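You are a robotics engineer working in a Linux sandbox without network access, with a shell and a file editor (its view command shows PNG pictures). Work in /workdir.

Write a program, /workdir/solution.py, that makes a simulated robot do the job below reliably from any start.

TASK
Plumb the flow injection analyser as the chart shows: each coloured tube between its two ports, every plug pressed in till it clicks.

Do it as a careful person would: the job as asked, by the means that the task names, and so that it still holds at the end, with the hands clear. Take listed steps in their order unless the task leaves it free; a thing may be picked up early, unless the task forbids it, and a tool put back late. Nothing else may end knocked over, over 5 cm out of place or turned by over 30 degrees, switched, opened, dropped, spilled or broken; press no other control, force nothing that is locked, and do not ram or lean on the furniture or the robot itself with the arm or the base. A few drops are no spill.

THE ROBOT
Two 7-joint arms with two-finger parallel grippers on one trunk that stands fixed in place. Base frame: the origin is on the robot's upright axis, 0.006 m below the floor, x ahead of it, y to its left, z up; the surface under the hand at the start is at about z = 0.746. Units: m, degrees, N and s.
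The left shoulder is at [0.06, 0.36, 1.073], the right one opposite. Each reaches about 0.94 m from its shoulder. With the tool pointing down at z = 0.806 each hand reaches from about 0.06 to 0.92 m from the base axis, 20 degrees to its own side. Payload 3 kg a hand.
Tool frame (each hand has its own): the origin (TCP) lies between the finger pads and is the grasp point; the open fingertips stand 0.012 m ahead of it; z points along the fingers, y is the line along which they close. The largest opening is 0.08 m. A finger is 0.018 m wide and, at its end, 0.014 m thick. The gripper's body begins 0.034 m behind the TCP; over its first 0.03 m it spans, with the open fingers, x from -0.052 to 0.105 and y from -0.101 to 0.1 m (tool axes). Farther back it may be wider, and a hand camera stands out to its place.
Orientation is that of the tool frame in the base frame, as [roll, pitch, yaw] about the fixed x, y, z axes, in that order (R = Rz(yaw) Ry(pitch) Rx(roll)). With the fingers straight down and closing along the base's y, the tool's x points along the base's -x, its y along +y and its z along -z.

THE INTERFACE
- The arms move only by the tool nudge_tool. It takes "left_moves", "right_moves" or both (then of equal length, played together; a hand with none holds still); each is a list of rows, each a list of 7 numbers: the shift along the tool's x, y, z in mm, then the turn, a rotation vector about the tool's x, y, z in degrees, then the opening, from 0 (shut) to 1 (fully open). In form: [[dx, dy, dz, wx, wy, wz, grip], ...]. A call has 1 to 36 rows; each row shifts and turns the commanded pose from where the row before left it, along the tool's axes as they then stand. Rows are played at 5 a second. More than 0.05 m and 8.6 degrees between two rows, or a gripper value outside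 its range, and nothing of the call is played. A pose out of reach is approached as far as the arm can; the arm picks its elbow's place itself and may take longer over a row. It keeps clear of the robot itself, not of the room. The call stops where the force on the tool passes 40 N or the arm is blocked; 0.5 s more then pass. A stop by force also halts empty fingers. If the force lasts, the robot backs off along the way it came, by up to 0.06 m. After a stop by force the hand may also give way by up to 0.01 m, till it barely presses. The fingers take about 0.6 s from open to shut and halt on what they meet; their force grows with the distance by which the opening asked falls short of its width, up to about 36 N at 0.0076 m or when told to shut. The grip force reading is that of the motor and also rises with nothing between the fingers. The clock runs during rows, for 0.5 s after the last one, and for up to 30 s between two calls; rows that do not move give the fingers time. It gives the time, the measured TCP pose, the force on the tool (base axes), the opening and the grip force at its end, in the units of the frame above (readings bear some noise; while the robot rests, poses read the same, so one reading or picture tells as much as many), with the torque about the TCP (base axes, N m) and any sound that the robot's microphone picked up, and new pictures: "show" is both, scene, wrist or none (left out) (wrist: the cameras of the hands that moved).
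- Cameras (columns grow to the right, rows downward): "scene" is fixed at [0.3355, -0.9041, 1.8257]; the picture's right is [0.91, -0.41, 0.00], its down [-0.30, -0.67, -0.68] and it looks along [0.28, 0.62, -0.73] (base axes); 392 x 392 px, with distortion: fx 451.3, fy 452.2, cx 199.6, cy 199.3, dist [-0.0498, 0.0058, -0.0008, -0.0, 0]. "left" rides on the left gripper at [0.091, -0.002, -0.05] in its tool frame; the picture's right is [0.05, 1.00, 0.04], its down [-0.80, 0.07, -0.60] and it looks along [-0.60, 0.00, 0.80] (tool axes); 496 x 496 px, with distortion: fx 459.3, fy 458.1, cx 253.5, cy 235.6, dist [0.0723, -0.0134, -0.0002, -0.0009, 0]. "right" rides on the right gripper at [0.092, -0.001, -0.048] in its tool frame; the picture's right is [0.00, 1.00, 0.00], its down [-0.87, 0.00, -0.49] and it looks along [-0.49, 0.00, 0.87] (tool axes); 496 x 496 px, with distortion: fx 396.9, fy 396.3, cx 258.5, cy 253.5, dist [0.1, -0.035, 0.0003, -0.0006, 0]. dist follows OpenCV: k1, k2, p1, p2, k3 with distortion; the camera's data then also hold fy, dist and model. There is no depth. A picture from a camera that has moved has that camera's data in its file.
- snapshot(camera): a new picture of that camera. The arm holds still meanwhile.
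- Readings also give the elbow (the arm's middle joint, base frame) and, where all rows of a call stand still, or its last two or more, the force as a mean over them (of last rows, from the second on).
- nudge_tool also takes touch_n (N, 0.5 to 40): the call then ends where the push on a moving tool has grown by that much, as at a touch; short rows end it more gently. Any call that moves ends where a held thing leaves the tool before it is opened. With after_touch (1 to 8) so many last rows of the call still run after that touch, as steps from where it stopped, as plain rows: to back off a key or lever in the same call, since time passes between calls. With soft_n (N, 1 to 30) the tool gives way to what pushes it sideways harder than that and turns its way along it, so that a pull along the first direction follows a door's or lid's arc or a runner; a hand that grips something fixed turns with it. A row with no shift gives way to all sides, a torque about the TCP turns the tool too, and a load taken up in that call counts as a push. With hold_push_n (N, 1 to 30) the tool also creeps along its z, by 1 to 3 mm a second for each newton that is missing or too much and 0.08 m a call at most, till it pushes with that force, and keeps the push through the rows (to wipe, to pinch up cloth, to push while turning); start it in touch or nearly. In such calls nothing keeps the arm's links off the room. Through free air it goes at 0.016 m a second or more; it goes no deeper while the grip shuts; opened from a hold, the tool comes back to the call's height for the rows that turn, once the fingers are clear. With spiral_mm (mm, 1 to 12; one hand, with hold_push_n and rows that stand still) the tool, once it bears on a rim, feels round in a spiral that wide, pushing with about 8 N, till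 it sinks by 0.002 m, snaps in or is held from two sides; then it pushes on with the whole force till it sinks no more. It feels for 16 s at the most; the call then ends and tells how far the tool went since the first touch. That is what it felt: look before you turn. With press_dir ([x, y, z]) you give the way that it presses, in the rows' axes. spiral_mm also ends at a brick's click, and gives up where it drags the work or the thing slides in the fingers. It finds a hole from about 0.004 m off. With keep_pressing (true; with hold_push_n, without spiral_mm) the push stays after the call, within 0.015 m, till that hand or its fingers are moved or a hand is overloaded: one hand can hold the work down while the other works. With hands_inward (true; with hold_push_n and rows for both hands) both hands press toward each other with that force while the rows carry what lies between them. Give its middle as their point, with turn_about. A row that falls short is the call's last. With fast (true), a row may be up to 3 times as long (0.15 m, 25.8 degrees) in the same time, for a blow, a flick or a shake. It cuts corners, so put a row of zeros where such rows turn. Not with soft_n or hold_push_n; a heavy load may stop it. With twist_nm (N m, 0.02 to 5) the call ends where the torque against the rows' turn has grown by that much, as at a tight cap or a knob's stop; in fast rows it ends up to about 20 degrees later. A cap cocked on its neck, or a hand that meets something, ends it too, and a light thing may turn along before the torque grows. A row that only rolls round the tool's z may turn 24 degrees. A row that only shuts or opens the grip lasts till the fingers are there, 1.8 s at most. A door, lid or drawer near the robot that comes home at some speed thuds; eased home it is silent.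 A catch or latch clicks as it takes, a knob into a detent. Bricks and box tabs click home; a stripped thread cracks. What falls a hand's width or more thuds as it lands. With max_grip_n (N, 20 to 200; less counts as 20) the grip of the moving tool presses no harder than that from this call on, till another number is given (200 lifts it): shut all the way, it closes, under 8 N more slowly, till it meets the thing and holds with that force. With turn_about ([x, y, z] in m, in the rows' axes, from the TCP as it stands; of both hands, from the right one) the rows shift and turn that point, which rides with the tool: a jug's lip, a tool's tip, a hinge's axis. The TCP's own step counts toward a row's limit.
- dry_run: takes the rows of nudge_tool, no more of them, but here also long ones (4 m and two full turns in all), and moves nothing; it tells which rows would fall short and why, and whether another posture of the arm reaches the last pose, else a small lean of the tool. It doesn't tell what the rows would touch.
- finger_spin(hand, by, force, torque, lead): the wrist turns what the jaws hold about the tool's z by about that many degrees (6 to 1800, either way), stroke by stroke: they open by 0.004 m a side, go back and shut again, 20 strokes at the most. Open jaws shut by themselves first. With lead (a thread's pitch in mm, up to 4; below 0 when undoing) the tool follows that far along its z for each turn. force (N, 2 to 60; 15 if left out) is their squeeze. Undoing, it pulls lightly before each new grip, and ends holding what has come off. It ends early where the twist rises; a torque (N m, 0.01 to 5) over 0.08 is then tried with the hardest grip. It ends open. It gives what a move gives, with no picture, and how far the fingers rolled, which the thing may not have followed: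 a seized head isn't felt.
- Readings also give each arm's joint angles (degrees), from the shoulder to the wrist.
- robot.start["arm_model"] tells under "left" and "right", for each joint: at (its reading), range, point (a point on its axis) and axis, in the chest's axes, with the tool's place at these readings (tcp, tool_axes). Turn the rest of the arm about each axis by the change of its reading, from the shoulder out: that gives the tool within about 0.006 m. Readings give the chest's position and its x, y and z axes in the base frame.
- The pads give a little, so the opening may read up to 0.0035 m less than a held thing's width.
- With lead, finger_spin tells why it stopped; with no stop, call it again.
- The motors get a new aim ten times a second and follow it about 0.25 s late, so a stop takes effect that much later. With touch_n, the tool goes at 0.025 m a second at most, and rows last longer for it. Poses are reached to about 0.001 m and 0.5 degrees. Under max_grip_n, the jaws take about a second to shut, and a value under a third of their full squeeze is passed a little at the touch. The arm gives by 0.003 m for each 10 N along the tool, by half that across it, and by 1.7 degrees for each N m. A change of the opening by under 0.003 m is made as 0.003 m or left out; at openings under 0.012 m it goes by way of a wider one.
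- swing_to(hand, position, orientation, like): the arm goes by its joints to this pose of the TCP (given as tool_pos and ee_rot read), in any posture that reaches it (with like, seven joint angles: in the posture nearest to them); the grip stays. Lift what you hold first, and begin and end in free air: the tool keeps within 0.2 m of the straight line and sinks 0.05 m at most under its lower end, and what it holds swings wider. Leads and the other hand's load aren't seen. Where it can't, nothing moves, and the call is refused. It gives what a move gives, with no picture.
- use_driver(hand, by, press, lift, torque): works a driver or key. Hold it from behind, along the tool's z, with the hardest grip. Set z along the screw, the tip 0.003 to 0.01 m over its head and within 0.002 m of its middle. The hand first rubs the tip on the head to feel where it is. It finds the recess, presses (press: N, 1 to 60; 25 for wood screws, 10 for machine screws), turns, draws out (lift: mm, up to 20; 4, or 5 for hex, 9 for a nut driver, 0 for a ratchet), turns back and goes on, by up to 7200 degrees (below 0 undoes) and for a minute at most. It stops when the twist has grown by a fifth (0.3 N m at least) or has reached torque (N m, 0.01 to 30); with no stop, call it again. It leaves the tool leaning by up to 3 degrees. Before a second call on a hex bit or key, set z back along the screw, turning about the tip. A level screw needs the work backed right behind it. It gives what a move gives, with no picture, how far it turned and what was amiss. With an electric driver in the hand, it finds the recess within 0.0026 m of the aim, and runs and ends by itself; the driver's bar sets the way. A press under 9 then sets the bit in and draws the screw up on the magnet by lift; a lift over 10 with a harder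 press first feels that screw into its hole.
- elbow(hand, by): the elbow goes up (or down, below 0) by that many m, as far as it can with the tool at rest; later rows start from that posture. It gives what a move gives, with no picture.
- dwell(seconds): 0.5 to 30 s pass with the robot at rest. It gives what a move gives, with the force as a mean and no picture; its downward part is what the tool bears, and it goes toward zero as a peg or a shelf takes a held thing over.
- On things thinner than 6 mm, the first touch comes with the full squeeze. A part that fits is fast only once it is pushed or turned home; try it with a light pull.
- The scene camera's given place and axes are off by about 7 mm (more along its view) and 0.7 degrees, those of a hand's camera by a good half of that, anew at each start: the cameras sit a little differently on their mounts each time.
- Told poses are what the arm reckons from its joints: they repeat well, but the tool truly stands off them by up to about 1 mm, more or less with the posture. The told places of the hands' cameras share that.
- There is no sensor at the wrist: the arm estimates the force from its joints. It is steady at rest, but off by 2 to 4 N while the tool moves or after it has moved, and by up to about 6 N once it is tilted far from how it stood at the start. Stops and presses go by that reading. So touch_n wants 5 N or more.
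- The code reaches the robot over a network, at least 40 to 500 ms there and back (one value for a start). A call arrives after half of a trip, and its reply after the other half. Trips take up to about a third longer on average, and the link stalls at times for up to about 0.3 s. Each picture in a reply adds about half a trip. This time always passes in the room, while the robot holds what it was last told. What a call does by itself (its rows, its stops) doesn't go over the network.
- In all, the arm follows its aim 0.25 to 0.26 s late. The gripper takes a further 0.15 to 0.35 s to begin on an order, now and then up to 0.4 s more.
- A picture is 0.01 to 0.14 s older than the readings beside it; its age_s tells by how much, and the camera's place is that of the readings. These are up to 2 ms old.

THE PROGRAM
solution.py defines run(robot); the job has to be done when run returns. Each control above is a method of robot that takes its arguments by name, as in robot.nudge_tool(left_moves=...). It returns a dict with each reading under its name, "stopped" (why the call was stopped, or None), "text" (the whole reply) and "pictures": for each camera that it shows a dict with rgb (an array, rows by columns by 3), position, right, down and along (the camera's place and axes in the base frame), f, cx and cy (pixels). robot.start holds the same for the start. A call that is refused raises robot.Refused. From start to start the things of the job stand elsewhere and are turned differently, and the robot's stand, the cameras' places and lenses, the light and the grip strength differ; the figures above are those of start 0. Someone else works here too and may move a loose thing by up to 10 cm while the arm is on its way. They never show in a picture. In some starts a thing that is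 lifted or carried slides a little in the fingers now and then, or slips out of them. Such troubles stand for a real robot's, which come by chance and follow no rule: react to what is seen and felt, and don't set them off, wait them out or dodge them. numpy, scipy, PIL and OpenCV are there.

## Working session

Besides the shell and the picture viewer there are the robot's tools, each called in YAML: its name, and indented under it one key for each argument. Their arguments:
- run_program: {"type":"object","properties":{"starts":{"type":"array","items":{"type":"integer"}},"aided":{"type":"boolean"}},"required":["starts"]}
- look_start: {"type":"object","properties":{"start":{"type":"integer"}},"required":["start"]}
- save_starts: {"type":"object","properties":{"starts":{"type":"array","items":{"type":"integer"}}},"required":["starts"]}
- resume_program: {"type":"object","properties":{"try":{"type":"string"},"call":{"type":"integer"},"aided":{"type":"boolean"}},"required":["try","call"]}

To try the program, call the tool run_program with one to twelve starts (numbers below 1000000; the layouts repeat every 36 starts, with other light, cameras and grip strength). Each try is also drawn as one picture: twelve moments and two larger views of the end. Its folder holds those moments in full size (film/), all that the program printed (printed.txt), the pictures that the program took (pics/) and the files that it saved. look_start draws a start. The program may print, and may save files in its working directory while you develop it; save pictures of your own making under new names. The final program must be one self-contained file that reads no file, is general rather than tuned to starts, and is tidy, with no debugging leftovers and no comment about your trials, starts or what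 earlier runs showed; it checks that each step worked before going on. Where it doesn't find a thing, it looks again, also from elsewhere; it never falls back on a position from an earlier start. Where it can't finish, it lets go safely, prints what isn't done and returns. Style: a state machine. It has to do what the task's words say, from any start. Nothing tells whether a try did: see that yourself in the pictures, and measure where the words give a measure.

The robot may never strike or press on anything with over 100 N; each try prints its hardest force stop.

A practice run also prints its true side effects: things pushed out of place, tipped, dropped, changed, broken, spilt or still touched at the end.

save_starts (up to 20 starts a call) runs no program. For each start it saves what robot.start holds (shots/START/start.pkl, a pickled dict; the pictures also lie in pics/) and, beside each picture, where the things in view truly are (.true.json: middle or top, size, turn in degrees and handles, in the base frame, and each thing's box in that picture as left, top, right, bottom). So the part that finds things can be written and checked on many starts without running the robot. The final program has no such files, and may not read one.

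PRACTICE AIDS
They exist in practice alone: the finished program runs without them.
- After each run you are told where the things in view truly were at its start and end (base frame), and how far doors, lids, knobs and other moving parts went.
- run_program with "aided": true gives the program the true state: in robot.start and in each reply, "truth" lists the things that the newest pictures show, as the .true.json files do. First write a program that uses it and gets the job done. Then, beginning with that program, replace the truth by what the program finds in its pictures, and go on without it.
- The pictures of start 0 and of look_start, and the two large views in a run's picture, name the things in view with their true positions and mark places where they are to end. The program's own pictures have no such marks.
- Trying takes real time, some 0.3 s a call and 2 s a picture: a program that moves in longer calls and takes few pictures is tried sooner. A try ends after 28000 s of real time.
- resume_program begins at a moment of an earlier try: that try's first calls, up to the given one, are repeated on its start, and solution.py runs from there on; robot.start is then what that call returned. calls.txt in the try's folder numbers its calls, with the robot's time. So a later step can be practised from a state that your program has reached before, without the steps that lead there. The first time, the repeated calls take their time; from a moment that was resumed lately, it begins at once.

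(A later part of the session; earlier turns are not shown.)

```bash
cd /workdir; cat > tab.py <<'E'
import json,pickle,numpy as np
from scipy.spatial.transform import Rotation as Ro
names=set()
for s in range(24):
    T={}
    for c in ['scene','left','right']:
        d=json.load(open(f'shots/{s}/pics/000_{c}.true.json'))
        for k in d:
            if k not in('time_s','things'): print(k)
        for t in d['things']:
            T[(t['name'],tuple(t.get('centre',t.get('top',[]))))]=t; names.add(t['name'])
    st=pickle.load(open(f'shots/{s}/start.pkl','rb'))
    o=f'{s}: '
    for h in ['left','right']:
        R=Ro.from_euler('xyz',st[h+'_ee_rot'],degrees=True).as_matrix();p=st['pictures'][h]
        o+=f"{h[0]} {np.round(R.T@(p['position']-st[h+'_tool_pos']),3)} {np.round(R.T@p['along'],2)} f{p['f']:.0f} {p['rgb'].shape[0]} {p['model'][:3]} "
    print(o)
    print('    ',' '.join(f"{k[0][:3]}({k[1][0]*100:.0f},{k[1][1]*100:.0f},{k[1][2]*1000-700:.0f},{t['yaw']+90:.0f}{'' if t.get('tilt')==90 else ' t'+str(t.get('tilt'))})" for k,t in T.items() if 'plug' in k[0]), set(tuple(t['size']) for k,t in T.items() if 'plug' in k[0]))
print(names)
E
python3 tab.py
```

```text
0: l [ 0.091 -0.002 -0.05 ] [-0.6 -0.   0.8] f459 496 rad r [ 0.092 -0.002 -0.049] [-0.49 -0.    0.87] f397 496 rad 
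     blu(75,-36,53,-2) blu(75,-41,53,-2) yel(63,-32,53,33) yel(66,-36,53,33) red(88,23,53,31) red(91,18,53,31) gre(52,22,53,33) gre(55,18,53,33) ora(56,-38,53,-33) ora(53,-42,53,-33) {(0.014, 0.014, 0.036)}
1: l [ 0.085  0.002 -0.047] [-0.49  0.04  0.87] f380 496 rad r [ 0.091  0.005 -0.052] [-0.56 -0.04  0.83] f458 496 rad 
     blu(84,-1,47,15) blu(85,-6,47,15) yel(59,-15,47,15) yel(60,-20,47,15) red(73,43,47,-25) red(71,38,47,-25) gre(62,40,47,0) gre(62,36,47,0) ora(71,-10,47,-21) ora(70,-14,47,-21) {(0.014, 0.014, 0.036)}
2: l [ 0.092 -0.003 -0.049] [-0.55 -0.05  0.83] f464 496 rad r [ 0.09  -0.005 -0.051] [-0.57 -0.02  0.82] f436 496 rad 
     blu(72,-40,53,-32) blu(70,-44,53,-32) yel(64,-35,53,-9) yel(64,-40,53,-9) red(80,17,53,28) red(82,12,53,28) gre(62,18,53,2) gre(62,14,53,2) ora(49,-42,53,15) ora(50,-47,53,15) {(0.013, 0.013, 0.035)}
3: l [ 0.083  0.004 -0.046] [-0.59  0.06  0.81] f475 496 rad r [ 0.083  0.003 -0.048] [-0.51  0.03  0.86] f462 496 rad 
     blu(72,-34,41,-15) blu(71,-38,41,-15) yel(48,-18,41,33) yel(51,-22,41,33) red(81,20,41,10) red(82,16,41,10) gre(60,24,41,21) gre(62,19,41,21) ora(56,-31,41,-18) ora(55,-36,41,-18) {(0.013, 0.013, 0.035)}
4: l [ 0.091 -0.005 -0.048] [-0.62 -0.04  0.78] f455 496 rad r [ 0.086 -0.004 -0.05 ] [-0.61  0.04  0.79] f464 496 rad 
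     blu(80,-34,38,-7) blu(80,-39,38,-7) yel(58,-23,38,12) yel(59,-28,38,12) red(72,18,38,6) red(73,14,38,6) gre(62,20,38,-33) gre(59,16,38,-34) ora(73,-44,38,33) ora(76,-48,38,33) {(0.013, 0.013, 0.034)}
5: l [ 0.085  0.005 -0.049] [-0.6   0.03  0.8 ] f456 496 rad r [ 0.085 -0.007 -0.046] [-0.59  0.03  0.81] f461 496 rad 
     blu(81,-29,44,-1) blu(81,-34,44,-1) yel(66,-33,44,36) yel(69,-37,44,36) red(75,22,44,7) red(75,17,44,7) gre(68,21,44,10) gre(69,17,44,10) ora(70,-46,44,18) ora(72,-50,44,18) {(0.013, 0.013, 0.034)}
6: l [ 0.087 -0.003 -0.049] [-0.49  0.    0.87] f402 496 rad r [ 0.088 -0.003 -0.05 ] [-0.54  0.05  0.84] f468 496 rad 
     blu(88,-19,39,-18) blu(86,-24,39,-18) yel(62,-22,39,-5) yel(62,-27,39,-5) red(74,30,39,12) red(75,25,39,12) gre(53,29,39,0) gre(53,24,39,0) ora(62,-32,39,4) ora(62,-37,39,4) {(0.014, 0.014, 0.036)}
7: l [ 0.084 -0.002 -0.048] [-0.51  0.03  0.86] f450 496 rad r [ 0.086 -0.002 -0.052] [-0.5  -0.05  0.86] f375 496 rad 
     blu(74,-29,50,-15) blu(73,-34,50,-15) yel(66,-22,50,-6) yel(65,-27,50,-6) red(81,32,50,2) red(81,27,50,2) gre(66,30,50,-6) gre(66,25,50,-6) ora(65,-32,50,-20) ora(63,-37,50,-20) {(0.013, 0.013, 0.036)}
8: l [ 0.087  0.003 -0.049] [-0.49  0.06  0.87] f393 496 rad r [ 0.088 -0.006 -0.051] [-0.49 -0.01  0.87] f448 496 rad 
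     blu(80,-27,53,37) blu(83,-31,53,37) yel(68,-24,53,-10) yel(67,-29,53,-10) red(79,32,53,31) red(81,28,53,31) gre(53,21,53,7) gre(54,17,53,7) ora(60,-30,53,21) ora(62,-34,53,21) {(0.013, 0.013, 0.034)}
9: l [ 0.095  0.001 -0.051] [-0.63  0.05  0.77] f386 496 rad r [ 0.094 -0.006 -0.049] [-0.58 -0.01  0.82] f432 496 rad 
     blu(84,-23,51,-16) blu(83,-28,51,-16) yel(59,-24,51,-41) yel(56,-28,51,-41) red(78,25,51,-2) red(78,20,51,-2) gre(70,30,51,-1) gre(70,27,51,13) ora(56,-32,51,29) ora(58,-36,51,29) {(0.013, 0.013, 0.035)}
10: l [ 0.086 -0.    -0.048] [-0.59  0.01  0.81] f428 496 rad r [ 0.088  0.005 -0.048] [-0.61 -0.06  0.79] f420 496 rad 
     blu(82,-26,53,-22) blu(81,-30,53,-22) yel(58,-13,53,20) yel(60,-17,53,20) red(72,26,53,-1) red(72,22,53,-1) gre(57,16,53,-30) gre(55,11,53,-30) ora(69,-25,53,16) ora(71,-30,53,16) {(0.014, 0.014, 0.037)}
11: l [ 0.092  0.005 -0.047] [-0.57 -0.04  0.82] f396 496 rad r [ 0.089 -0.001 -0.047] [-0.6  -0.01  0.8 ] f378 496 rad 
     blu(75,-38,56,6) blu(75,-43,56,6) yel(57,-29,56,-4) yel(57,-34,56,-4) red(80,13,56,13) red(81,9,56,13) gre(62,19,56,-5) gre(61,14,56,-5) ora(73,-47,56,1) ora(73,-52,56,1) {(0.013, 0.013, 0.034)}
12: l [ 0.085 -0.005 -0.046] [-0.6 -0.   0.8] f451 496 rad r [ 0.089 -0.002 -0.049] [-0.59 -0.04  0.81] f443 496 rad 
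     blu(87,-21,51,28) blu(89,-26,51,28) yel(55,-11,51,19) yel(56,-16,51,19) red(70,30,51,-10) red(69,25,51,-10) gre(51,25,51,-4) gre(50,21,51,-4) ora(59,-33,51,10) ora(59,-38,51,10) {(0.013, 0.013, 0.035)}
13: l [ 0.086 -0.001 -0.049] [-0.62  0.04  0.78] f447 496 rad r [ 0.088 -0.007 -0.048] [-0.63 -0.01  0.78] f439 496 rad 
     blu(81,-29,53,6) blu(81,-34,53,6) yel(60,-28,53,-22) yel(58,-33,53,-22) red(75,25,53,-19) red(73,20,53,-20) gre(65,22,53,13) gre(66,18,53,14) ora(73,-32,53,-4) ora(72,-37,53,-4) {(0.014, 0.014, 0.036)}
14: l [ 0.087 -0.006 -0.048] [-0.53 -0.02  0.85] f414 496 rad r [ 0.086 -0.005 -0.047] [-0.6  0.   0.8] f380 496 rad 
     blu(78,-34,43,-19) blu(76,-39,43,-19) yel(63,-29,43,2) yel(63,-33,43,2) red(82,18,43,-19) red(81,13,43,-19) gre(55,18,43,3) gre(55,13,43,3) ora(78,-45,43,6) ora(78,-50,43,6) {(0.014, 0.014, 0.036)}
15: l [ 0.091 -0.    -0.047] [-0.53 -0.05  0.85] f476 496 rad r [ 0.089  0.004 -0.048] [-0.49 -0.02  0.87] f444 496 rad 
     blu(90,-19,38,10) blu(91,-24,38,10) yel(56,-24,38,-8) yel(55,-29,38,-8) red(74,27,38,21) red(76,22,38,21) gre(62,23,38,-26) gre(60,18,38,-26) ora(62,-38,38,-9) ora(62,-43,38,-9) {(0.013, 0.013, 0.034)}
16: l [ 0.088  0.001 -0.047] [-0.57 -0.01  0.82] f399 496 rad r [ 0.09  -0.005 -0.042] [-0.5  -0.05  0.86] f411 496 rad 
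     blu(84,-9,37,24) blu(86,-14,37,24) yel(69,-18,37,32) yel(72,-22,37,32) red(91,23,37,-36) red(88,20,37,-36) gre(67,35,37,-28 t88) gre(65,31,37,-28) ora(72,-30,37,-15) ora(71,-35,37,-15) {(0.013, 0.013, 0.035)}
17: l [ 0.092 -0.006 -0.048] [-0.62  0.06  0.78] f434 496 rad r [ 0.084 -0.001 -0.047] [-0.57  0.06  0.82] f367 496 rad 
     blu(73,-16,55,-1) blu(72,-21,55,-1) yel(57,-9,55,-17) yel(56,-14,55,-17) red(86,37,55,-27) red(84,33,55,-27) gre(53,38,55,28) gre(55,34,55,28) ora(51,-18,55,25) ora(53,-23,55,25) {(0.013, 0.013, 0.035)}
18: l [ 0.083 -0.    -0.046] [-0.57  0.04  0.82] f459 496 rad r [ 0.092  0.002 -0.052] [-0.55  0.01  0.84] f386 496 rad 
     blu(77,-28,40,17) blu(78,-33,40,17) yel(61,-24,40,1) yel(61,-29,40,1) red(83,25,40,-19) red(82,21,40,-19) gre(60,26,40,0) gre(60,21,40,0) ora(62,-36,40,39) ora(65,-40,40,39) {(0.014, 0.014, 0.036)}
19: l [ 0.086 -0.002 -0.049] [-0.5   0.03  0.87] f372 496 rad r [ 0.091  0.001 -0.048] [-0.58  0.    0.81] f423 496 rad 
     blu(73,-29,46,25) blu(75,-34,46,25) yel(50,-23,46,32) yel(53,-27,46,33) red(80,19,46,21) red(82,14,46,21) gre(59,28,46,12) gre(60,23,46,12) ora(61,-22,46,-5) ora(61,-26,46,-5) {(0.013, 0.013, 0.035)}
20: l [ 0.085 -0.004 -0.046] [-0.53 -0.06  0.84] f442 496 rad r [ 0.084  0.    -0.047] [-0.51 -0.01  0.86] f392 496 rad 
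     blu(83,-38,54,0) blu(83,-43,54,0) yel(64,-39,54,-33) yel(61,-43,54,-33) red(84,14,54,-9) red(83,9,54,-9) gre(61,15,54,33) gre(63,11,54,33) ora(63,-52,54,23) ora(64,-56,54,23) {(0.013, 0.013, 0.036)}
21: l [ 0.087 -0.002 -0.048] [-0.53  0.01  0.85] f429 496 rad r [ 0.088 -0.004 -0.049] [-0.5   0.    0.87] f418 496 rad 
     blu(72,-36,55,-23) blu(71,-40,55,-23) yel(57,-34,55,4) yel(58,-39,55,4) red(78,17,55,-9) red(77,12,55,-9) gre(69,18,55,-27) gre(66,14,55,-27) ora(52,-42,55,-25) ora(50,-46,55,-25) {(0.013, 0.013, 0.035)}
22: l [ 0.094 -0.001 -0.051] [-0.61 -0.06  0.79] f407 496 rad r [ 0.087  0.001 -0.051] [-0.6  -0.01  0.8 ] f415 496 rad 
     blu(84,-26,39,34) blu(87,-30,39,34) yel(74,-24,39,22) yel(75,-29,39,22) red(93,29,39,-23) red(91,25,39,-23) gre(62,27,39,24) gre(64,23,39,24) ora(80,-39,39,22) ora(82,-44,39,22) {(0.014, 0.014, 0.036)}
23: l [ 0.094  0.004 -0.05 ] [-0.53  0.07  0.85] f433 496 rad r [ 0.095  0.001 -0.051] [-0.59  0.01  0.81] f396 496 rad 
     blu(79,-29,39,17) blu(80,-33,39,17) yel(52,-23,39,24) yel(54,-27,39,24) red(75,22,39,-2) red(75,18,39,-2) gre(62,26,39,5) gre(62,22,39,9) ora(60,-35,39,26) ora(62,-39,39,26) {(0.014, 0.014, 0.036)}
{'yellow luer plug', 'red luer plug', 'green luer plug', 'green tube', 'blue luer plug', 'purple tube', 'orange tube', 'orange luer plug', 'yellow tube', 'blue tube', 'red tube'}
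```

```bash
cd /workdir; mkdir -p src; cat > src/xlib.py <<'E'
import numpy as np, pickle, time, cv2
from scipy.spatial.transform import Rotation as Ro
def Rz(a): return Ro.from_euler('z',a,degrees=True).as_matrix()
def Ry(a): return Ro.from_euler('y',a,degrees=True).as_matrix()
def Rx(a): return Ro.from_euler('x',a,degrees=True).as_matrix()
DOWN=np.diag([-1.,1,-1])
def ori(yaw,tilt=0):
    "tilt>0: camera side goes down"
    return Rz(yaw)@DOWN@Ry(-tilt)
class X:
    def __init__(s,robot):
        s.r=robot; s.last=robot.start; s.g={h:min(1,robot.start[h+'_width']/0.08) for h in('left','right')}; s.n=0; s.t0=time.time()
    def pose(s,h):
        return np.array(s.last[h+'_tool_pos']),Ro.from_euler('xyz',s.last[h+'_ee_rot'],degrees=True).as_matrix()
    def log(s,h,tag=''):
        l=s.last
        extra=[x for x in l['text'].split('\n') if not x.startswith(('left_','right_','chest','time'))]
        print(f"[{time.time()-s.t0:.0f}s t={l['time']}]",tag,h,l[h+'_tool_pos'],l[h+'_ee_rot'],'F',l[h+'_ft_force'],'w',l[h+'_width'],l[h+'_grasp_force'],l['stopped'],extra,flush=True)
    def move(s,h,p=None,R=None,g=None,step=0.04,astep=8,tag='',**kw):
        p0,R0=s.pose(h)
        p=p0 if p is None else np.array(p,float); R=R0 if R is None else R
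        if g is not None: s.g[h]=g
        rv=Ro.from_matrix(R0.T@R).as_rotvec()
        n=int(max(1,np.ceil(np.linalg.norm(p-p0)/step),np.ceil(np.degrees(np.linalg.norm(rv))/astep)))
        rows=[]
        for i in range(n):
            Ri=R0@Ro.from_rotvec(rv*i/n).as_matrix()
            rows.append([*(Ri.T@(p-p0)/n*1000).tolist(),*np.degrees(rv/n).tolist(),float(s.g[h])])
        for i in range(0,n,36):
            s.last=s.r.nudge_tool(**{h+'_moves':rows[i:i+36]},**kw)
            if s.last['stopped']: break
        s.log(h,tag); return s.last
    def swing(s,h,p,R,like=None):
        kw={} if like is None else dict(like=list(like))
        try:
            s.last=s.r.swing_to(hand=h,position=list(map(float,p)),orientation=Ro.from_matrix(R).as_euler('xyz',degrees=True).tolist(),**kw)
        except s.r.Refused as e: print('refused',e)
        s.log(h,'swing')
    def snap(s,c,name=None):
        r=s.r.snapshot(camera=c); p=dict(r['pictures'][c])
        p['state']={k:v for k,v in s.last.items() if k not in('pictures','arm_model')}; p['truth']=r.get('truth')
        name=name or f'{s.n:02d}_{c}'; s.n+=1
        pickle.dump(p,open(name+'.pkl','wb')); print(f'[{time.time()-s.t0:.0f}s] snap',name,flush=True); return p
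E
cat > src/e1.py <<'E'
def run(robot):
    x=X(robot)
    x.move('left',[0.5,0.35,1.05])
    x.move('right',[0.55,-0.08,1.12],ori(0,-29)); x.snap('right')
    x.move('right',[0.55,-0.18,1.0],ori(0,-29)); x.snap('right')
    x.move('right',[0.55,0.0,1.0],ori(0,-10)); x.snap('right')
    x.move('right',[0.68,-0.08,1.1],ori(0,20)); x.snap('right')
    x.move('right',[0.55,-0.40,0.80],ori(-33,0)); x.snap('right')
    x.move('right',[0.533,-0.42,0.775],ori(57,0)); x.snap('right')
    x.move('left',[0.5,0.15,0.92],ori(0,0))
    x.move('right',[0.5,-0.12,1.02],ori(90,60)); x.snap('right'); x.snap('scene')
    x.move('left',[0.5,0.12,0.92],ori(-90,0),g=0.3); x.snap('right')
    x.move('left',[0.5,0.12,0.92],ori(90,0),g=0.3); x.snap('right'); x.snap('left')
E
cat src/xlib.py src/e1.py > solution.py
```

```text
(no output)
```

run_program:
  starts: [0]
  aided: true

```text
start 0: the program ran to its end; ended at 29 s after 22 calls; force stops 0; side effects: none; picture: runs/004_start0/film.png
truly, at the start (base frame, m): blue tube middle [0.691, -0.354, 0.749]; blue luer plug middle [0.749, -0.358, 0.753], turned -92.0 degrees; blue luer plug middle [0.747, -0.406, 0.753], turned -92.0 degrees; yellow tube middle [0.58, -0.353, 0.749]; yellow luer plug middle [0.63, -0.316, 0.753], turned -57.0 degrees; yellow luer plug middle [0.656, -0.356, 0.753], turned -57.0 degrees; red tube middle [0.84, 0.169, 0.749]; red luer plug middle [0.885, 0.226, 0.753], turned -59.0 degrees; red luer plug middle [0.911, 0.185, 0.753], turned -59.0 degrees; green tube middle [0.481, 0.158, 0.749]; green luer plug middle [0.525, 0.216, 0.753], turned -57.0 degrees; green luer plug middle [0.551, 0.175, 0.753], turned -57.0 degrees; orange tube middle [0.488, -0.363, 0.749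]; orange luer plug middle [0.559, -0.379, 0.753], turned -123.0 degrees; orange luer plug middle [0.533, -0.42, 0.753], turned -123.0 degrees; purple tube middle [0.797, 0.292, 0.749]
truly, at the end (base frame, m): blue tube middle [0.691, -0.354, 0.749]; blue luer plug middle [0.749, -0.358, 0.753], turned -92.0 degrees; blue luer plug middle [0.747, -0.406, 0.753], turned -92.0 degrees; yellow tube middle [0.58, -0.353, 0.749]; yellow luer plug middle [0.63, -0.316, 0.753], turned -57.0 degrees; yellow luer plug middle [0.656, -0.356, 0.753], turned -57.0 degrees; red tube middle [0.84, 0.169, 0.749]; red luer plug middle [0.885, 0.226, 0.753], turned -59.0 degrees; red luer plug middle [0.911, 0.185, 0.753], turned -59.0 degrees; green tube middle [0.481, 0.158, 0.749]; green luer plug middle [0.525, 0.216, 0.753], turned -57.0 degrees; green luer plug middle [0.551, 0.175, 0.753], turned -57.0 degrees; orange tube middle [0.488, -0.363, 0.749]; orange luer plug middle [0.559, -0.379, 0.753], turned -123.0 degrees; orange luer plug middle [0.533, -0.42, 0.753], turned -123.0 degrees; purple tube middle [0.797, 0.292, 0.749]
[2s t=1.6]  left [0.5003, 0.3499, 1.0502] [-179.8, 0.1, -180.0] F [-0.6, 0.7, 1.6] w 0.08 0.0 None ["left joints allow a turn about the tool's z of: [250.0, -120.0]"]
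[3s t=3.2]  right [0.5492, -0.0806, 1.1202] [-180.0, -28.8, 180.0] F [1.8, -3.5, -1.0] w 0.08 0.0 None ["right joints allow a turn about the tool's z of: [90.0, -280.0]"]
[4s] snap 00_right
[5s t=4.6]  right [0.5499, -0.1795, 1.0] [179.8, -29.3, -179.9] F [-0.5, -0.4, 0.2] w 0.08 0.0 None ["right joints allow a turn about the tool's z of: [100.0, -230.0]"]
[5s] snap 01_right
[6s t=6.3]  right [0.5504, 0.0002, 0.999] [-179.7, -9.8, -179.8] F [-0.8, -1.0, -0.2] w 0.08 0.0 None ["right joints allow a turn about the tool's z of: [90.0, -280.0]"]
[7s] snap 02_right
[8s t=8.0]  right [0.6799, -0.0803, 1.1006] [180.0, 19.8, 179.9] F [0.5, 0.5, 1.3] w 0.08 0.0 None ["right joints allow a turn about the tool's z of: [90.0, -250.0]"]
[9s] snap 03_right
[10s t=11.1]  right [0.5498, -0.3988, 0.798] [179.5, 0.1, 147.0] F [-1.3, -0.6, 1.2] w 0.08 0.1 None ["right joints allow a turn about the tool's z of: [130.0, -280.0]"]
[11s] snap 04_right
[13s t=14.1]  right [0.5332, -0.421, 0.775] [179.9, -0.3, -123.2] F [0.9, -1.4, -0.8] w 0.08 0.0 None ["right joints allow a turn about the tool's z of: [230.0, -190.0]"]
[13s] snap 05_right
[15s t=16.8]  left [0.4999, 0.1514, 0.9196] [-180.0, 0.0, -179.9] F [-0.6, 1.5, 1.0] w 0.08 0.1 None ["left joints allow a turn about the tool's z of: [230.0, -90.0]"]
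[17s t=19.3]  right [0.4992, -0.1197, 1.0205] [-179.8, 60.1, -89.8] F [0.0, 0.3, 1.0] w 0.08 0.2 None ["right joints allow a turn about the tool's z of: [240.0, -170.0]"]
[17s] snap 06_right
[18s] snap 07_scene
[20s t=23.3]  left [0.4998, 0.119, 0.9197] [-179.9, -0.2, 89.8] F [1.1, 2.1, 0.5] w 0.0237 0.1 None ["left joints allow a turn about the tool's z of: [150.0, -180.0]"]
[20s] snap 08_right
[24s t=28.9]  left [0.5005, 0.1198, 0.9197] [-179.6, -0.1, -90.2] F [-0.4, 1.5, 0.7] w 0.0237 0.1 None ["left joints allow a turn about the tool's z of: [10.0, -350.0]"]
[24s] snap 09_right
[25s] snap 10_left
```

```bash
cd /workdir; ls runs/004_start0 runs/004_start0/*/; cat > mont.py <<'E'
import sys,glob,pickle,numpy as np
from PIL import Image,ImageDraw
# usage: mont.py out cols size files...
out,cols,size=sys.argv[1],int(sys.argv[2]),int(sys.argv[3]); fs=sys.argv[4:]
W=Image.new('RGB',(size*cols,size*((len(fs)+cols-1)//cols)))
for i,f in enumerate(fs):
    im=Image.fromarray(pickle.load(open(f,'rb'))['rgb']) if f.endswith('pkl') else Image.open(f).convert('RGB')
    im=im.resize((size,size),Image.LANCZOS); ImageDraw.Draw(im).text((3,3),f.split('/')[-1].rsplit('.',1)[0],fill=(255,0,255))
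    W.paste(im,(i%cols*size,i//cols*size))
W.save(out)
E
python3 mont.py v/a.png 3 496 runs/004_start0/*.pkl
```

```text
runs/004_start0:
00_right.pkl
01_right.pkl
02_right.pkl
03_right.pkl
04_right.pkl
05_right.pkl
06_right.pkl
07_scene.pkl
08_right.pkl
09_right.pkl
10_left.pkl
calls.txt
film
film.png
pics
printed.txt
solution.py

runs/004_start0/film/:
00_0s.png
01_6s.png
02_6s.png
03_14s.png
04_14s.png
05_19s.png
06_19s.png
07_20s.png
08_20s.png
09_29s.png
10_29s.png
11_29s.png

runs/004_start0/pics/:
000_left.json
000_left.png
000_right.json
000_right.png
000_scene.json
000_scene.png
003_right.json
003_right.png
005_right.json
005_right.png
008_right.json
008_right.png
010_right.json
010_right.png
012_right.json
012_right.png
015_right.json
015_right.png
019_right.json
019_right.png
020_scene.json
020_scene.png
022_right.json
022_right.png
025_right.json
025_right.png
026_left.json
026_left.png
```

View /workdir/v/a.png

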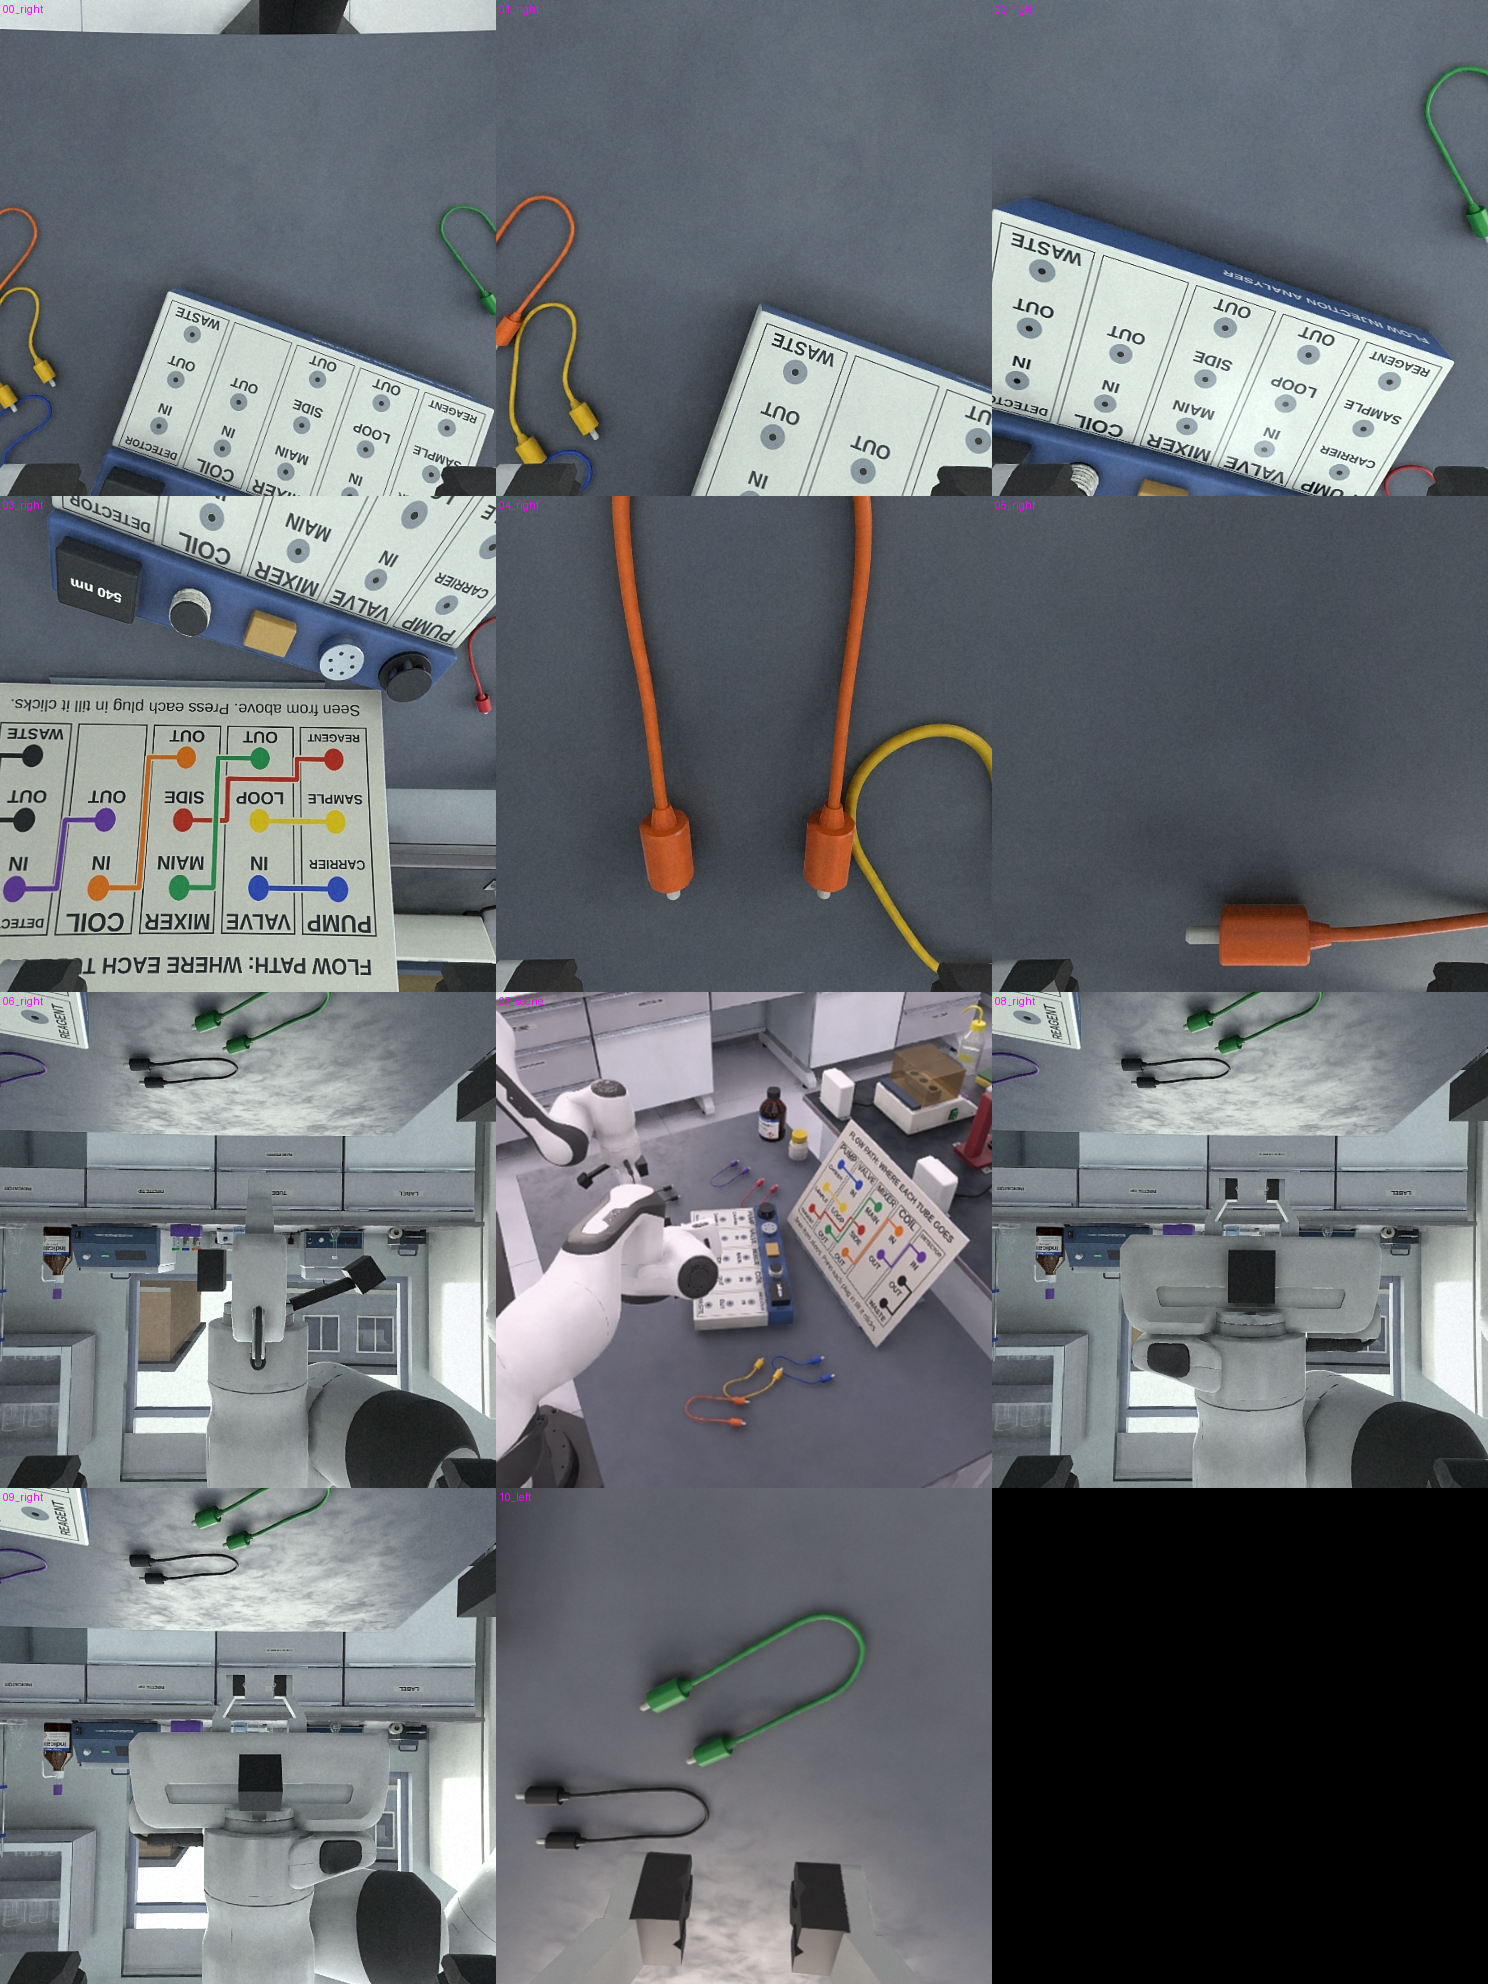

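```bash
cd /workdir; cat > vl.py <<'E'
import numpy as np,cv2,pickle,json
from scipy.spatial.transform import Rotation as Ro
from PIL import Image
def L(f): return pickle.load(open(f,'rb'))
def K(p): return np.array([[p['f'],0,p['cx']],[0,p['fy'],p['cy']],[0,0,1.]])
def Rc(p): return np.array([p['right'],p['down'],p['along']])
def proj(p,P):
    P=np.asarray(P,float); c=(P-p['position'])@Rc(p).T
    x=c[...,0]/c[...,2];y=c[...,1]/c[...,2];k1,k2,p1,p2,k3=p['dist'];r=np.minimum(x*x+y*y,1.5)
    d=1+k1*r+k2*r*r
    return np.stack([p['f']*(x*d+2*p1*x*y+p2*(r+2*x*x))+p['cx'],p['fy']*(y*d+p1*(r+2*y*y)+2*p2*x*y)+p['cy']],-1)
def ray(p,uv):
    u=cv2.undistortPoints(np.array(uv,float).reshape(-1,1,2),K(p),np.array(p['dist'],float)).reshape(-1,2)
    d=np.c_[u,np.ones(len(u))]@Rc(p); return d/np.linalg.norm(d,axis=1)[:,None]
def onz(p,uv,z):
    d=ray(p,uv); return p['position']+d*((z-p['position'][2])/d[:,2])[:,None]
def rect(p,o,ex,ey,xr,yr,res,grid=0.01):
    xs=np.arange(xr[0],xr[1],res);ys=np.arange(yr[0],yr[1],res)
    P=np.array(o)+xs[None,:,None]*np.array(ex)+ys[:,None,None]*np.array(ey)
    uv=proj(p,P).astype(np.float32); im=cv2.remap(p['rgb'],uv[...,0],uv[...,1],cv2.INTER_CUBIC)
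    if grid:
        ov=im.copy()
        for g in np.arange(np.ceil(xr[0]/grid)*grid,xr[1],grid):
            u=int(round((g-xr[0])/res)); cv2.line(ov,(u,0),(u,len(ys)),(0,255,255),1); cv2.putText(im,f'{g*1000:.0f}',(u,10),0,0.35,(255,0,0))
        for g in np.arange(np.ceil(yr[0]/grid)*grid,yr[1],grid):
            u=int(round((g-yr[0])/res)); cv2.line(ov,(0,u),(len(xs),u),(0,255,255),1); cv2.putText(im,f'{g*1000:.0f}',(0,u),0,0.35,(255,0,0))
        im=cv2.addWeighted(im,.75,ov,.25,0)
    return im
def pose(p,h):
    s=p['state']; return np.array(s[h+'_tool_pos']),Ro.from_euler('xyz',s[h+'_ee_rot'],degrees=True).as_matrix()
def tri(ps,uvs):
    A=np.zeros((3,3));b=np.zeros(3)
    for p,uv in zip(ps,uvs):
        d=ray(p,uv)[0];M=np.eye(3)-np.outer(d,d);A+=M;b+=M@p['position']
    return np.linalg.solve(A,b)
def save(im,f='v/a.png'): Image.fromarray(im).save(f)
E
python3 -c "
from vl import *
p=L('runs/004_start0/06_right.pkl');t,R=pose(p,'left')
a=rect(p,t,R[:,0],R[:,2],(-.07,.13),(-.2,.03),0.0003)
p=L('runs/004_start0/08_right.pkl');t,R=pose(p,'left')
b=rect(p,t,R[:,1],R[:,2],(-.12,.12),(-.2,.03),0.0003)
save(np.hstack([a,b]))
p=L('runs/004_start0/05_right.pkl');d=np.array([np.cos(np.radians(-33)),np.sin(np.radians(-33)),0])
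v=np.array([0.533,-0.42,0.753])-p['position'];e=np.cross(d,v);e/=np.linalg.norm(e)
save(rect(p,[0.533,-0.42,0.753],d,e,(-.03,.03),(-.012,.012),0.00005,0.002),'v/b.png')
p0=L('runs/004_start0/00_right.pkl');p2=L('runs/004_start0/02_right.pkl');p3=L('runs/004_start0/03_right.pkl');p1=L('runs/004_start0/01_right.pkl')
for a,b in [((192,334),(1042-992,271)),((175.5,380),(1029-992,328)),((159,426),(1017-992,381)),((238.5,402),(1120.5-992,354)),((317,379),(1225-992,328)),((381,403),(1308.5-992,354.5)),((447,428),(1389.5-992,382)),((431,474),(1363-992,428.5)),((286,471.5),(1186.5-992,426.5))]: print(tri([p0,p2],[a,b]).round(4))
print(tri([p1,p2],[(795-496,372),(50,271)]))
"
```

```text
[ 0.5785 -0.1535  0.7921]
[ 0.6255 -0.1702  0.792 ]
[ 0.6713 -0.1859  0.7935]
[ 0.6483 -0.1047  0.7922]
[ 0.6249 -0.0231  0.7918]
[0.6484 0.0426 0.7908]
[0.6704 0.1071 0.7934]
[0.7159 0.0902 0.7938]
[ 0.7165 -0.0557  0.7941]
[ 0.57903836 -0.15265094  0.79396718]
```

View /workdir/v/a.png

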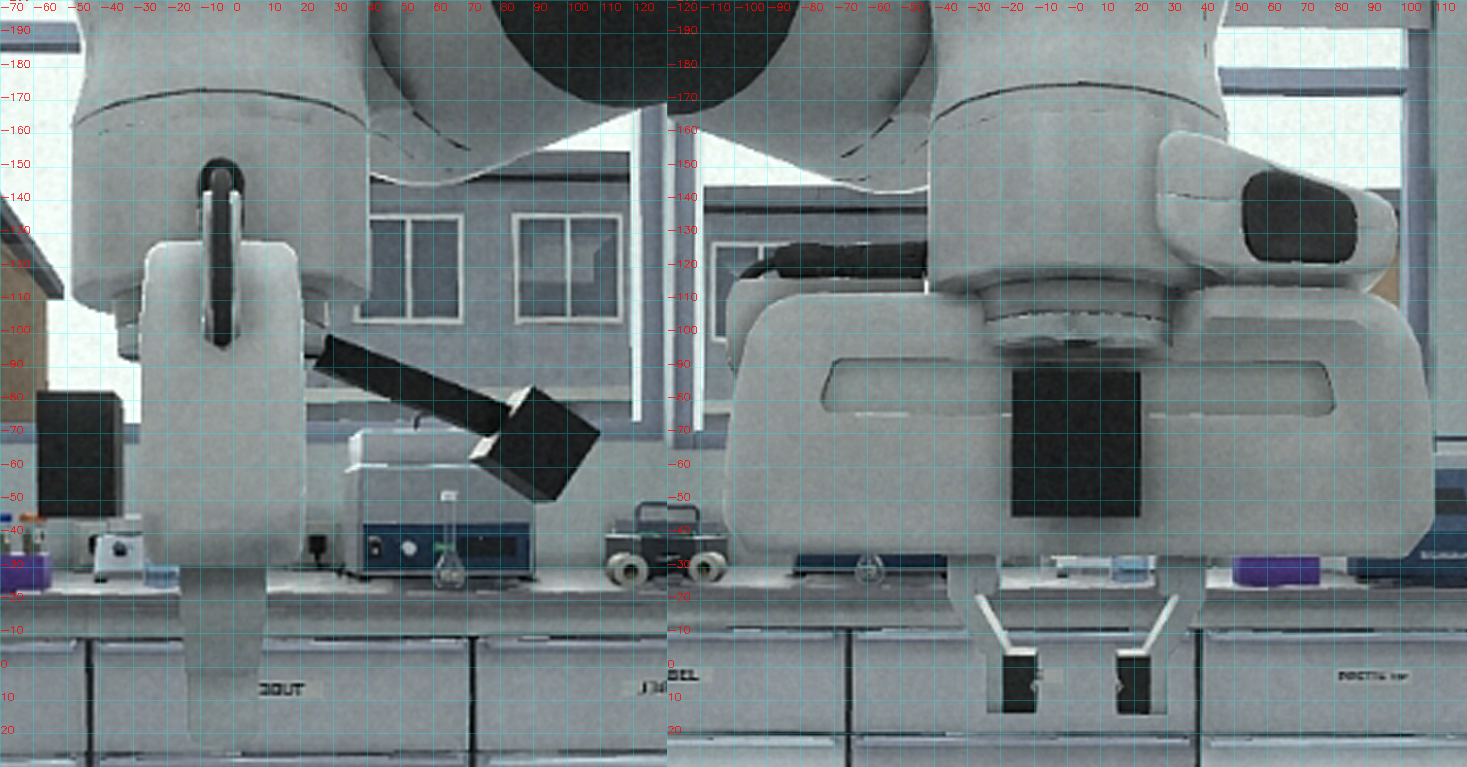

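View /workdir/v/b.png

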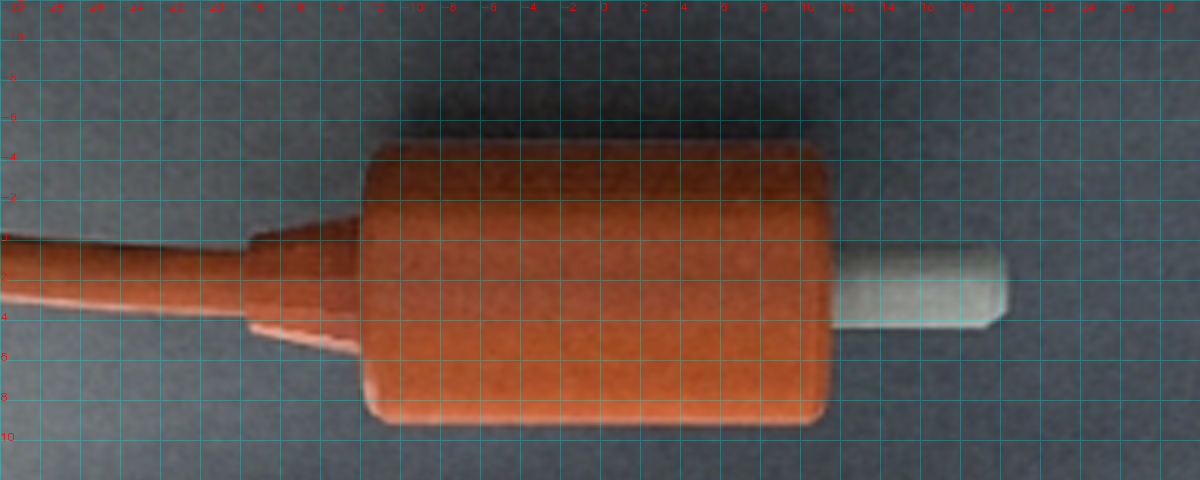

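```bash
cd /workdir; cat > src/e2.py <<'E'
def tr(p,col):
    for t in p['truth'] or []:
        if t['name'].startswith(col): print('   ',t)
def run(robot):
    x=X(robot)
    P=np.array([0.533,-0.42,0.7595])
    x.move('right',P+[0,0,.05],ori(-33,0),g=0.35)
    x.move('right',P,ori(-33,0),step=0.01)
    x.move('right',g=0)
    x.move('right',P+[0,0,.06],step=0.01); tr(x.snap('right'),'orange')
    x.move('right',P+[0,0,.3],step=0.02); tr(x.snap('right'),'orange')
    x.move('left',[0.45,0.17,0.98],ori(-90,55))
    x.move('right',[0.45,-0.1,1.05],ori(0,0)); tr(x.snap('left'),'orange')
    for i in range(3):
        x.last=robot.dwell(seconds=0.7); tr(x.snap('left'),'orange')
    x.move('right',R=ori(0,-45)); tr(x.snap('left'),'orange')
    x.move('right',R=ori(0,45)); tr(x.snap('left'),'orange')
    x.move('right',R=ori(90,0)); tr(x.snap('left'),'orange')
    x.move('right',[0.45,-0.1,0.9],step=0.01); tr(x.snap('left'),'orange')
    x.move('left',[0.45,0.12,0.9],ori(-90,30))
    x.move('right',[0.45,-0.1,0.85],step=0.01); tr(x.snap('left'),'orange')
    x.move('right',[0.45,-0.1,0.78],step=0.01); tr(x.snap('left'),'orange')
E
cat src/xlib.py src/e2.py > solution.py
```

```text
(no output)
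```

run_program:
  starts: [0]
  aided: true

```text
start 0: the program ran to its end; ended at 37 s after 29 calls; force stops 0; side effects: fi orange b is still touched; picture: runs/005_start0/film.png
truly, at the start (base frame, m): blue tube middle [0.691, -0.354, 0.749]; blue luer plug middle [0.749, -0.358, 0.753], turned -92.0 degrees; blue luer plug middle [0.747, -0.406, 0.753], turned -92.0 degrees; yellow tube middle [0.58, -0.353, 0.749]; yellow luer plug middle [0.63, -0.316, 0.753], turned -57.0 degrees; yellow luer plug middle [0.656, -0.356, 0.753], turned -57.0 degrees; red tube middle [0.84, 0.169, 0.749]; red luer plug middle [0.885, 0.226, 0.753], turned -59.0 degrees; red luer plug middle [0.911, 0.185, 0.753], turned -59.0 degrees; green tube middle [0.481, 0.158, 0.749]; green luer plug middle [0.525, 0.216, 0.753], turned -57.0 degrees; green luer plug middle [0.551, 0.175, 0.753], turned -57.0 degrees; orange tube middle [0.488, -0.363, 0.749]; orange luer plug middle [0.559, -0.379, 0.753], turned -123.0 degrees; orange luer plug middle [0.533, -0.42, 0.753], turned -123.0 degrees; purple tube middle [0.797, 0.292, 0.749]
truly, at the end (base frame, m): blue tube middle [0.691, -0.354, 0.749]; blue luer plug middle [0.749, -0.358, 0.753], turned -92.0 degrees; blue luer plug middle [0.747, -0.406, 0.753], turned -92.0 degrees; yellow tube middle [0.58, -0.353, 0.749]; yellow luer plug middle [0.63, -0.316, 0.753], turned -57.0 degrees; yellow luer plug middle [0.656, -0.356, 0.753], turned -57.0 degrees; red tube middle [0.84, 0.169, 0.749]; red luer plug middle [0.885, 0.226, 0.753], turned -59.0 degrees; red luer plug middle [0.911, 0.185, 0.753], turned -59.0 degrees; green luer plug middle [0.551, 0.175, 0.753], turned -57.0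 degrees; orange tube middle [0.446, -0.174, 0.754]; orange luer plug middle [0.394, -0.125, 0.753], turned 26.0 degrees; orange luer plug middle [0.45, -0.101, 0.773], turned 0.0 degrees; purple tube middle [0.797, 0.292, 0.749]; purple luer plug middle [0.853, 0.337, 0.753], turned -71.0 degrees; purple luer plug middle [0.869, 0.292, 0.753], turned -71.0 degrees
me': 'orange luer plug', 'centre': [0.432, -0.138, 0.84], 'size': [0.014, 0.014, 0.036], 'yaw': 147.0, 'tilt': 15, 'foot_top_z': [0.821, 0.86]}
    {'name': 'orange luer plug', 'centre': [0.45, -0.101, 1.042], 'size': [0.014, 0.014, 0.036], 'yaw': -1.0, 'tilt': 90, 'foot_top_z': [1.035, 1.049]}
[54s t=31.7]  right [0.4513, -0.1001, 0.9001] [180.0, -0.2, -90.2] F [0.2, -0.9, -0.2] w 0.0123 36.2 None ["right joints allow a turn about the tool's z of: [170.0, -150.0]"]
[55s] snap 09_left
    {'name': 'orange tube', 'centre': [0.472, -0.171, 0.834], 'corners': [[0.451, -0.118, 0.893], [0.49, -0.197, 0.816], [0.494, -0.194, 0.833], [0.451, -0.118, 0.893]], 'top_z': 0.893}
    {'name': 'orange luer plug', 'centre': [0.431, -0.152, 0.756], 'size': [0.014, 0.014, 0.036], 'yaw': 119.0, 'tilt': 60, 'foot_top_z': [0.74, 0.772]}
    {'name': 'orange luer plug', 'centre': [0.452, -0.101, 0.893], 'size': [0.014, 0.014, 0.036], 'yaw': 0.0, 'tilt': 90, 'foot_top_z': [0.886, 0.9]}
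[57s t=33.1]  left [0.4503, 0.1198, 0.8997] [-179.7, 30.3, 90.1] F [-1.3, 1.7, 1.3] w 0.08 0.0 None ["left joints allow a turn about the tool's z of: [90.0, -230.0]"]
[60s t=34.7]  right [0.45, -0.0995, 0.8493] [180.0, -0.2, -90.2] F [1.2, -0.4, 1.5] w 0.0123 35.6 None ["right joints allow a turn about the tool's z of: [220.0, -160.0]"]
[61s] snap 10_left
    {'name': 'orange tube', 'centre': [0.458, -0.169, 0.79], 'corners': [[0.412, -0.147, 0.753], [0.471, -0.199, 0.77], [0.483, -0.189, 0.796], [0.45, -0.118, 0.842]], 'top_z': 0.842}
    {'name': 'orange luer plug', 'centre': [0.4, -0.134, 0.753], 'size': [0.014, 0.014, 0.036], 'yaw': 41.0, 'tilt': 90, 'foot_top_z': [0.744, 0.762]}
    {'name': 'orange luer plug', 'centre': [0.45, -0.1, 0.842], 'size': [0.014, 0.014, 0.036], 'yaw': 0.0, 'tilt': 90, 'foot_top_z': [0.835, 0.849]}
[65s t=36.8]  right [0.4499, -0.0995, 0.78] [180.0, -0.2, -90.2] F [-0.5, -1.3, 1.0] w 0.0123 36.1 None ["right joints allow a turn about the tool's z of: [220.0, -200.0]"]
[66s] snap 11_left
    {'name': 'orange tube', 'centre': [0.446, -0.174, 0.754], 'corners': [[0.401, -0.141, 0.753], [0.445, -0.21, 0.747], [0.477, -0.194, 0.75], [0.45, -0.118, 0.773]], 'top_z': 0.773}
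    {'name': 'orange luer plug', 'centre': [0.394, -0.125, 0.753], 'size': [0.014, 0.014, 0.036], 'yaw': 26.0, 'tilt': 90, 'foot_top_z': [0.744, 0.762]}
    {'name': 'orange luer plug', 'centre': [0.45, -0.101, 0.773], 'size': [0.014, 0.014, 0.036], 'yaw': 0.0, 'tilt': 90, 'foot_top_z': [0.766, 0.78]}
```

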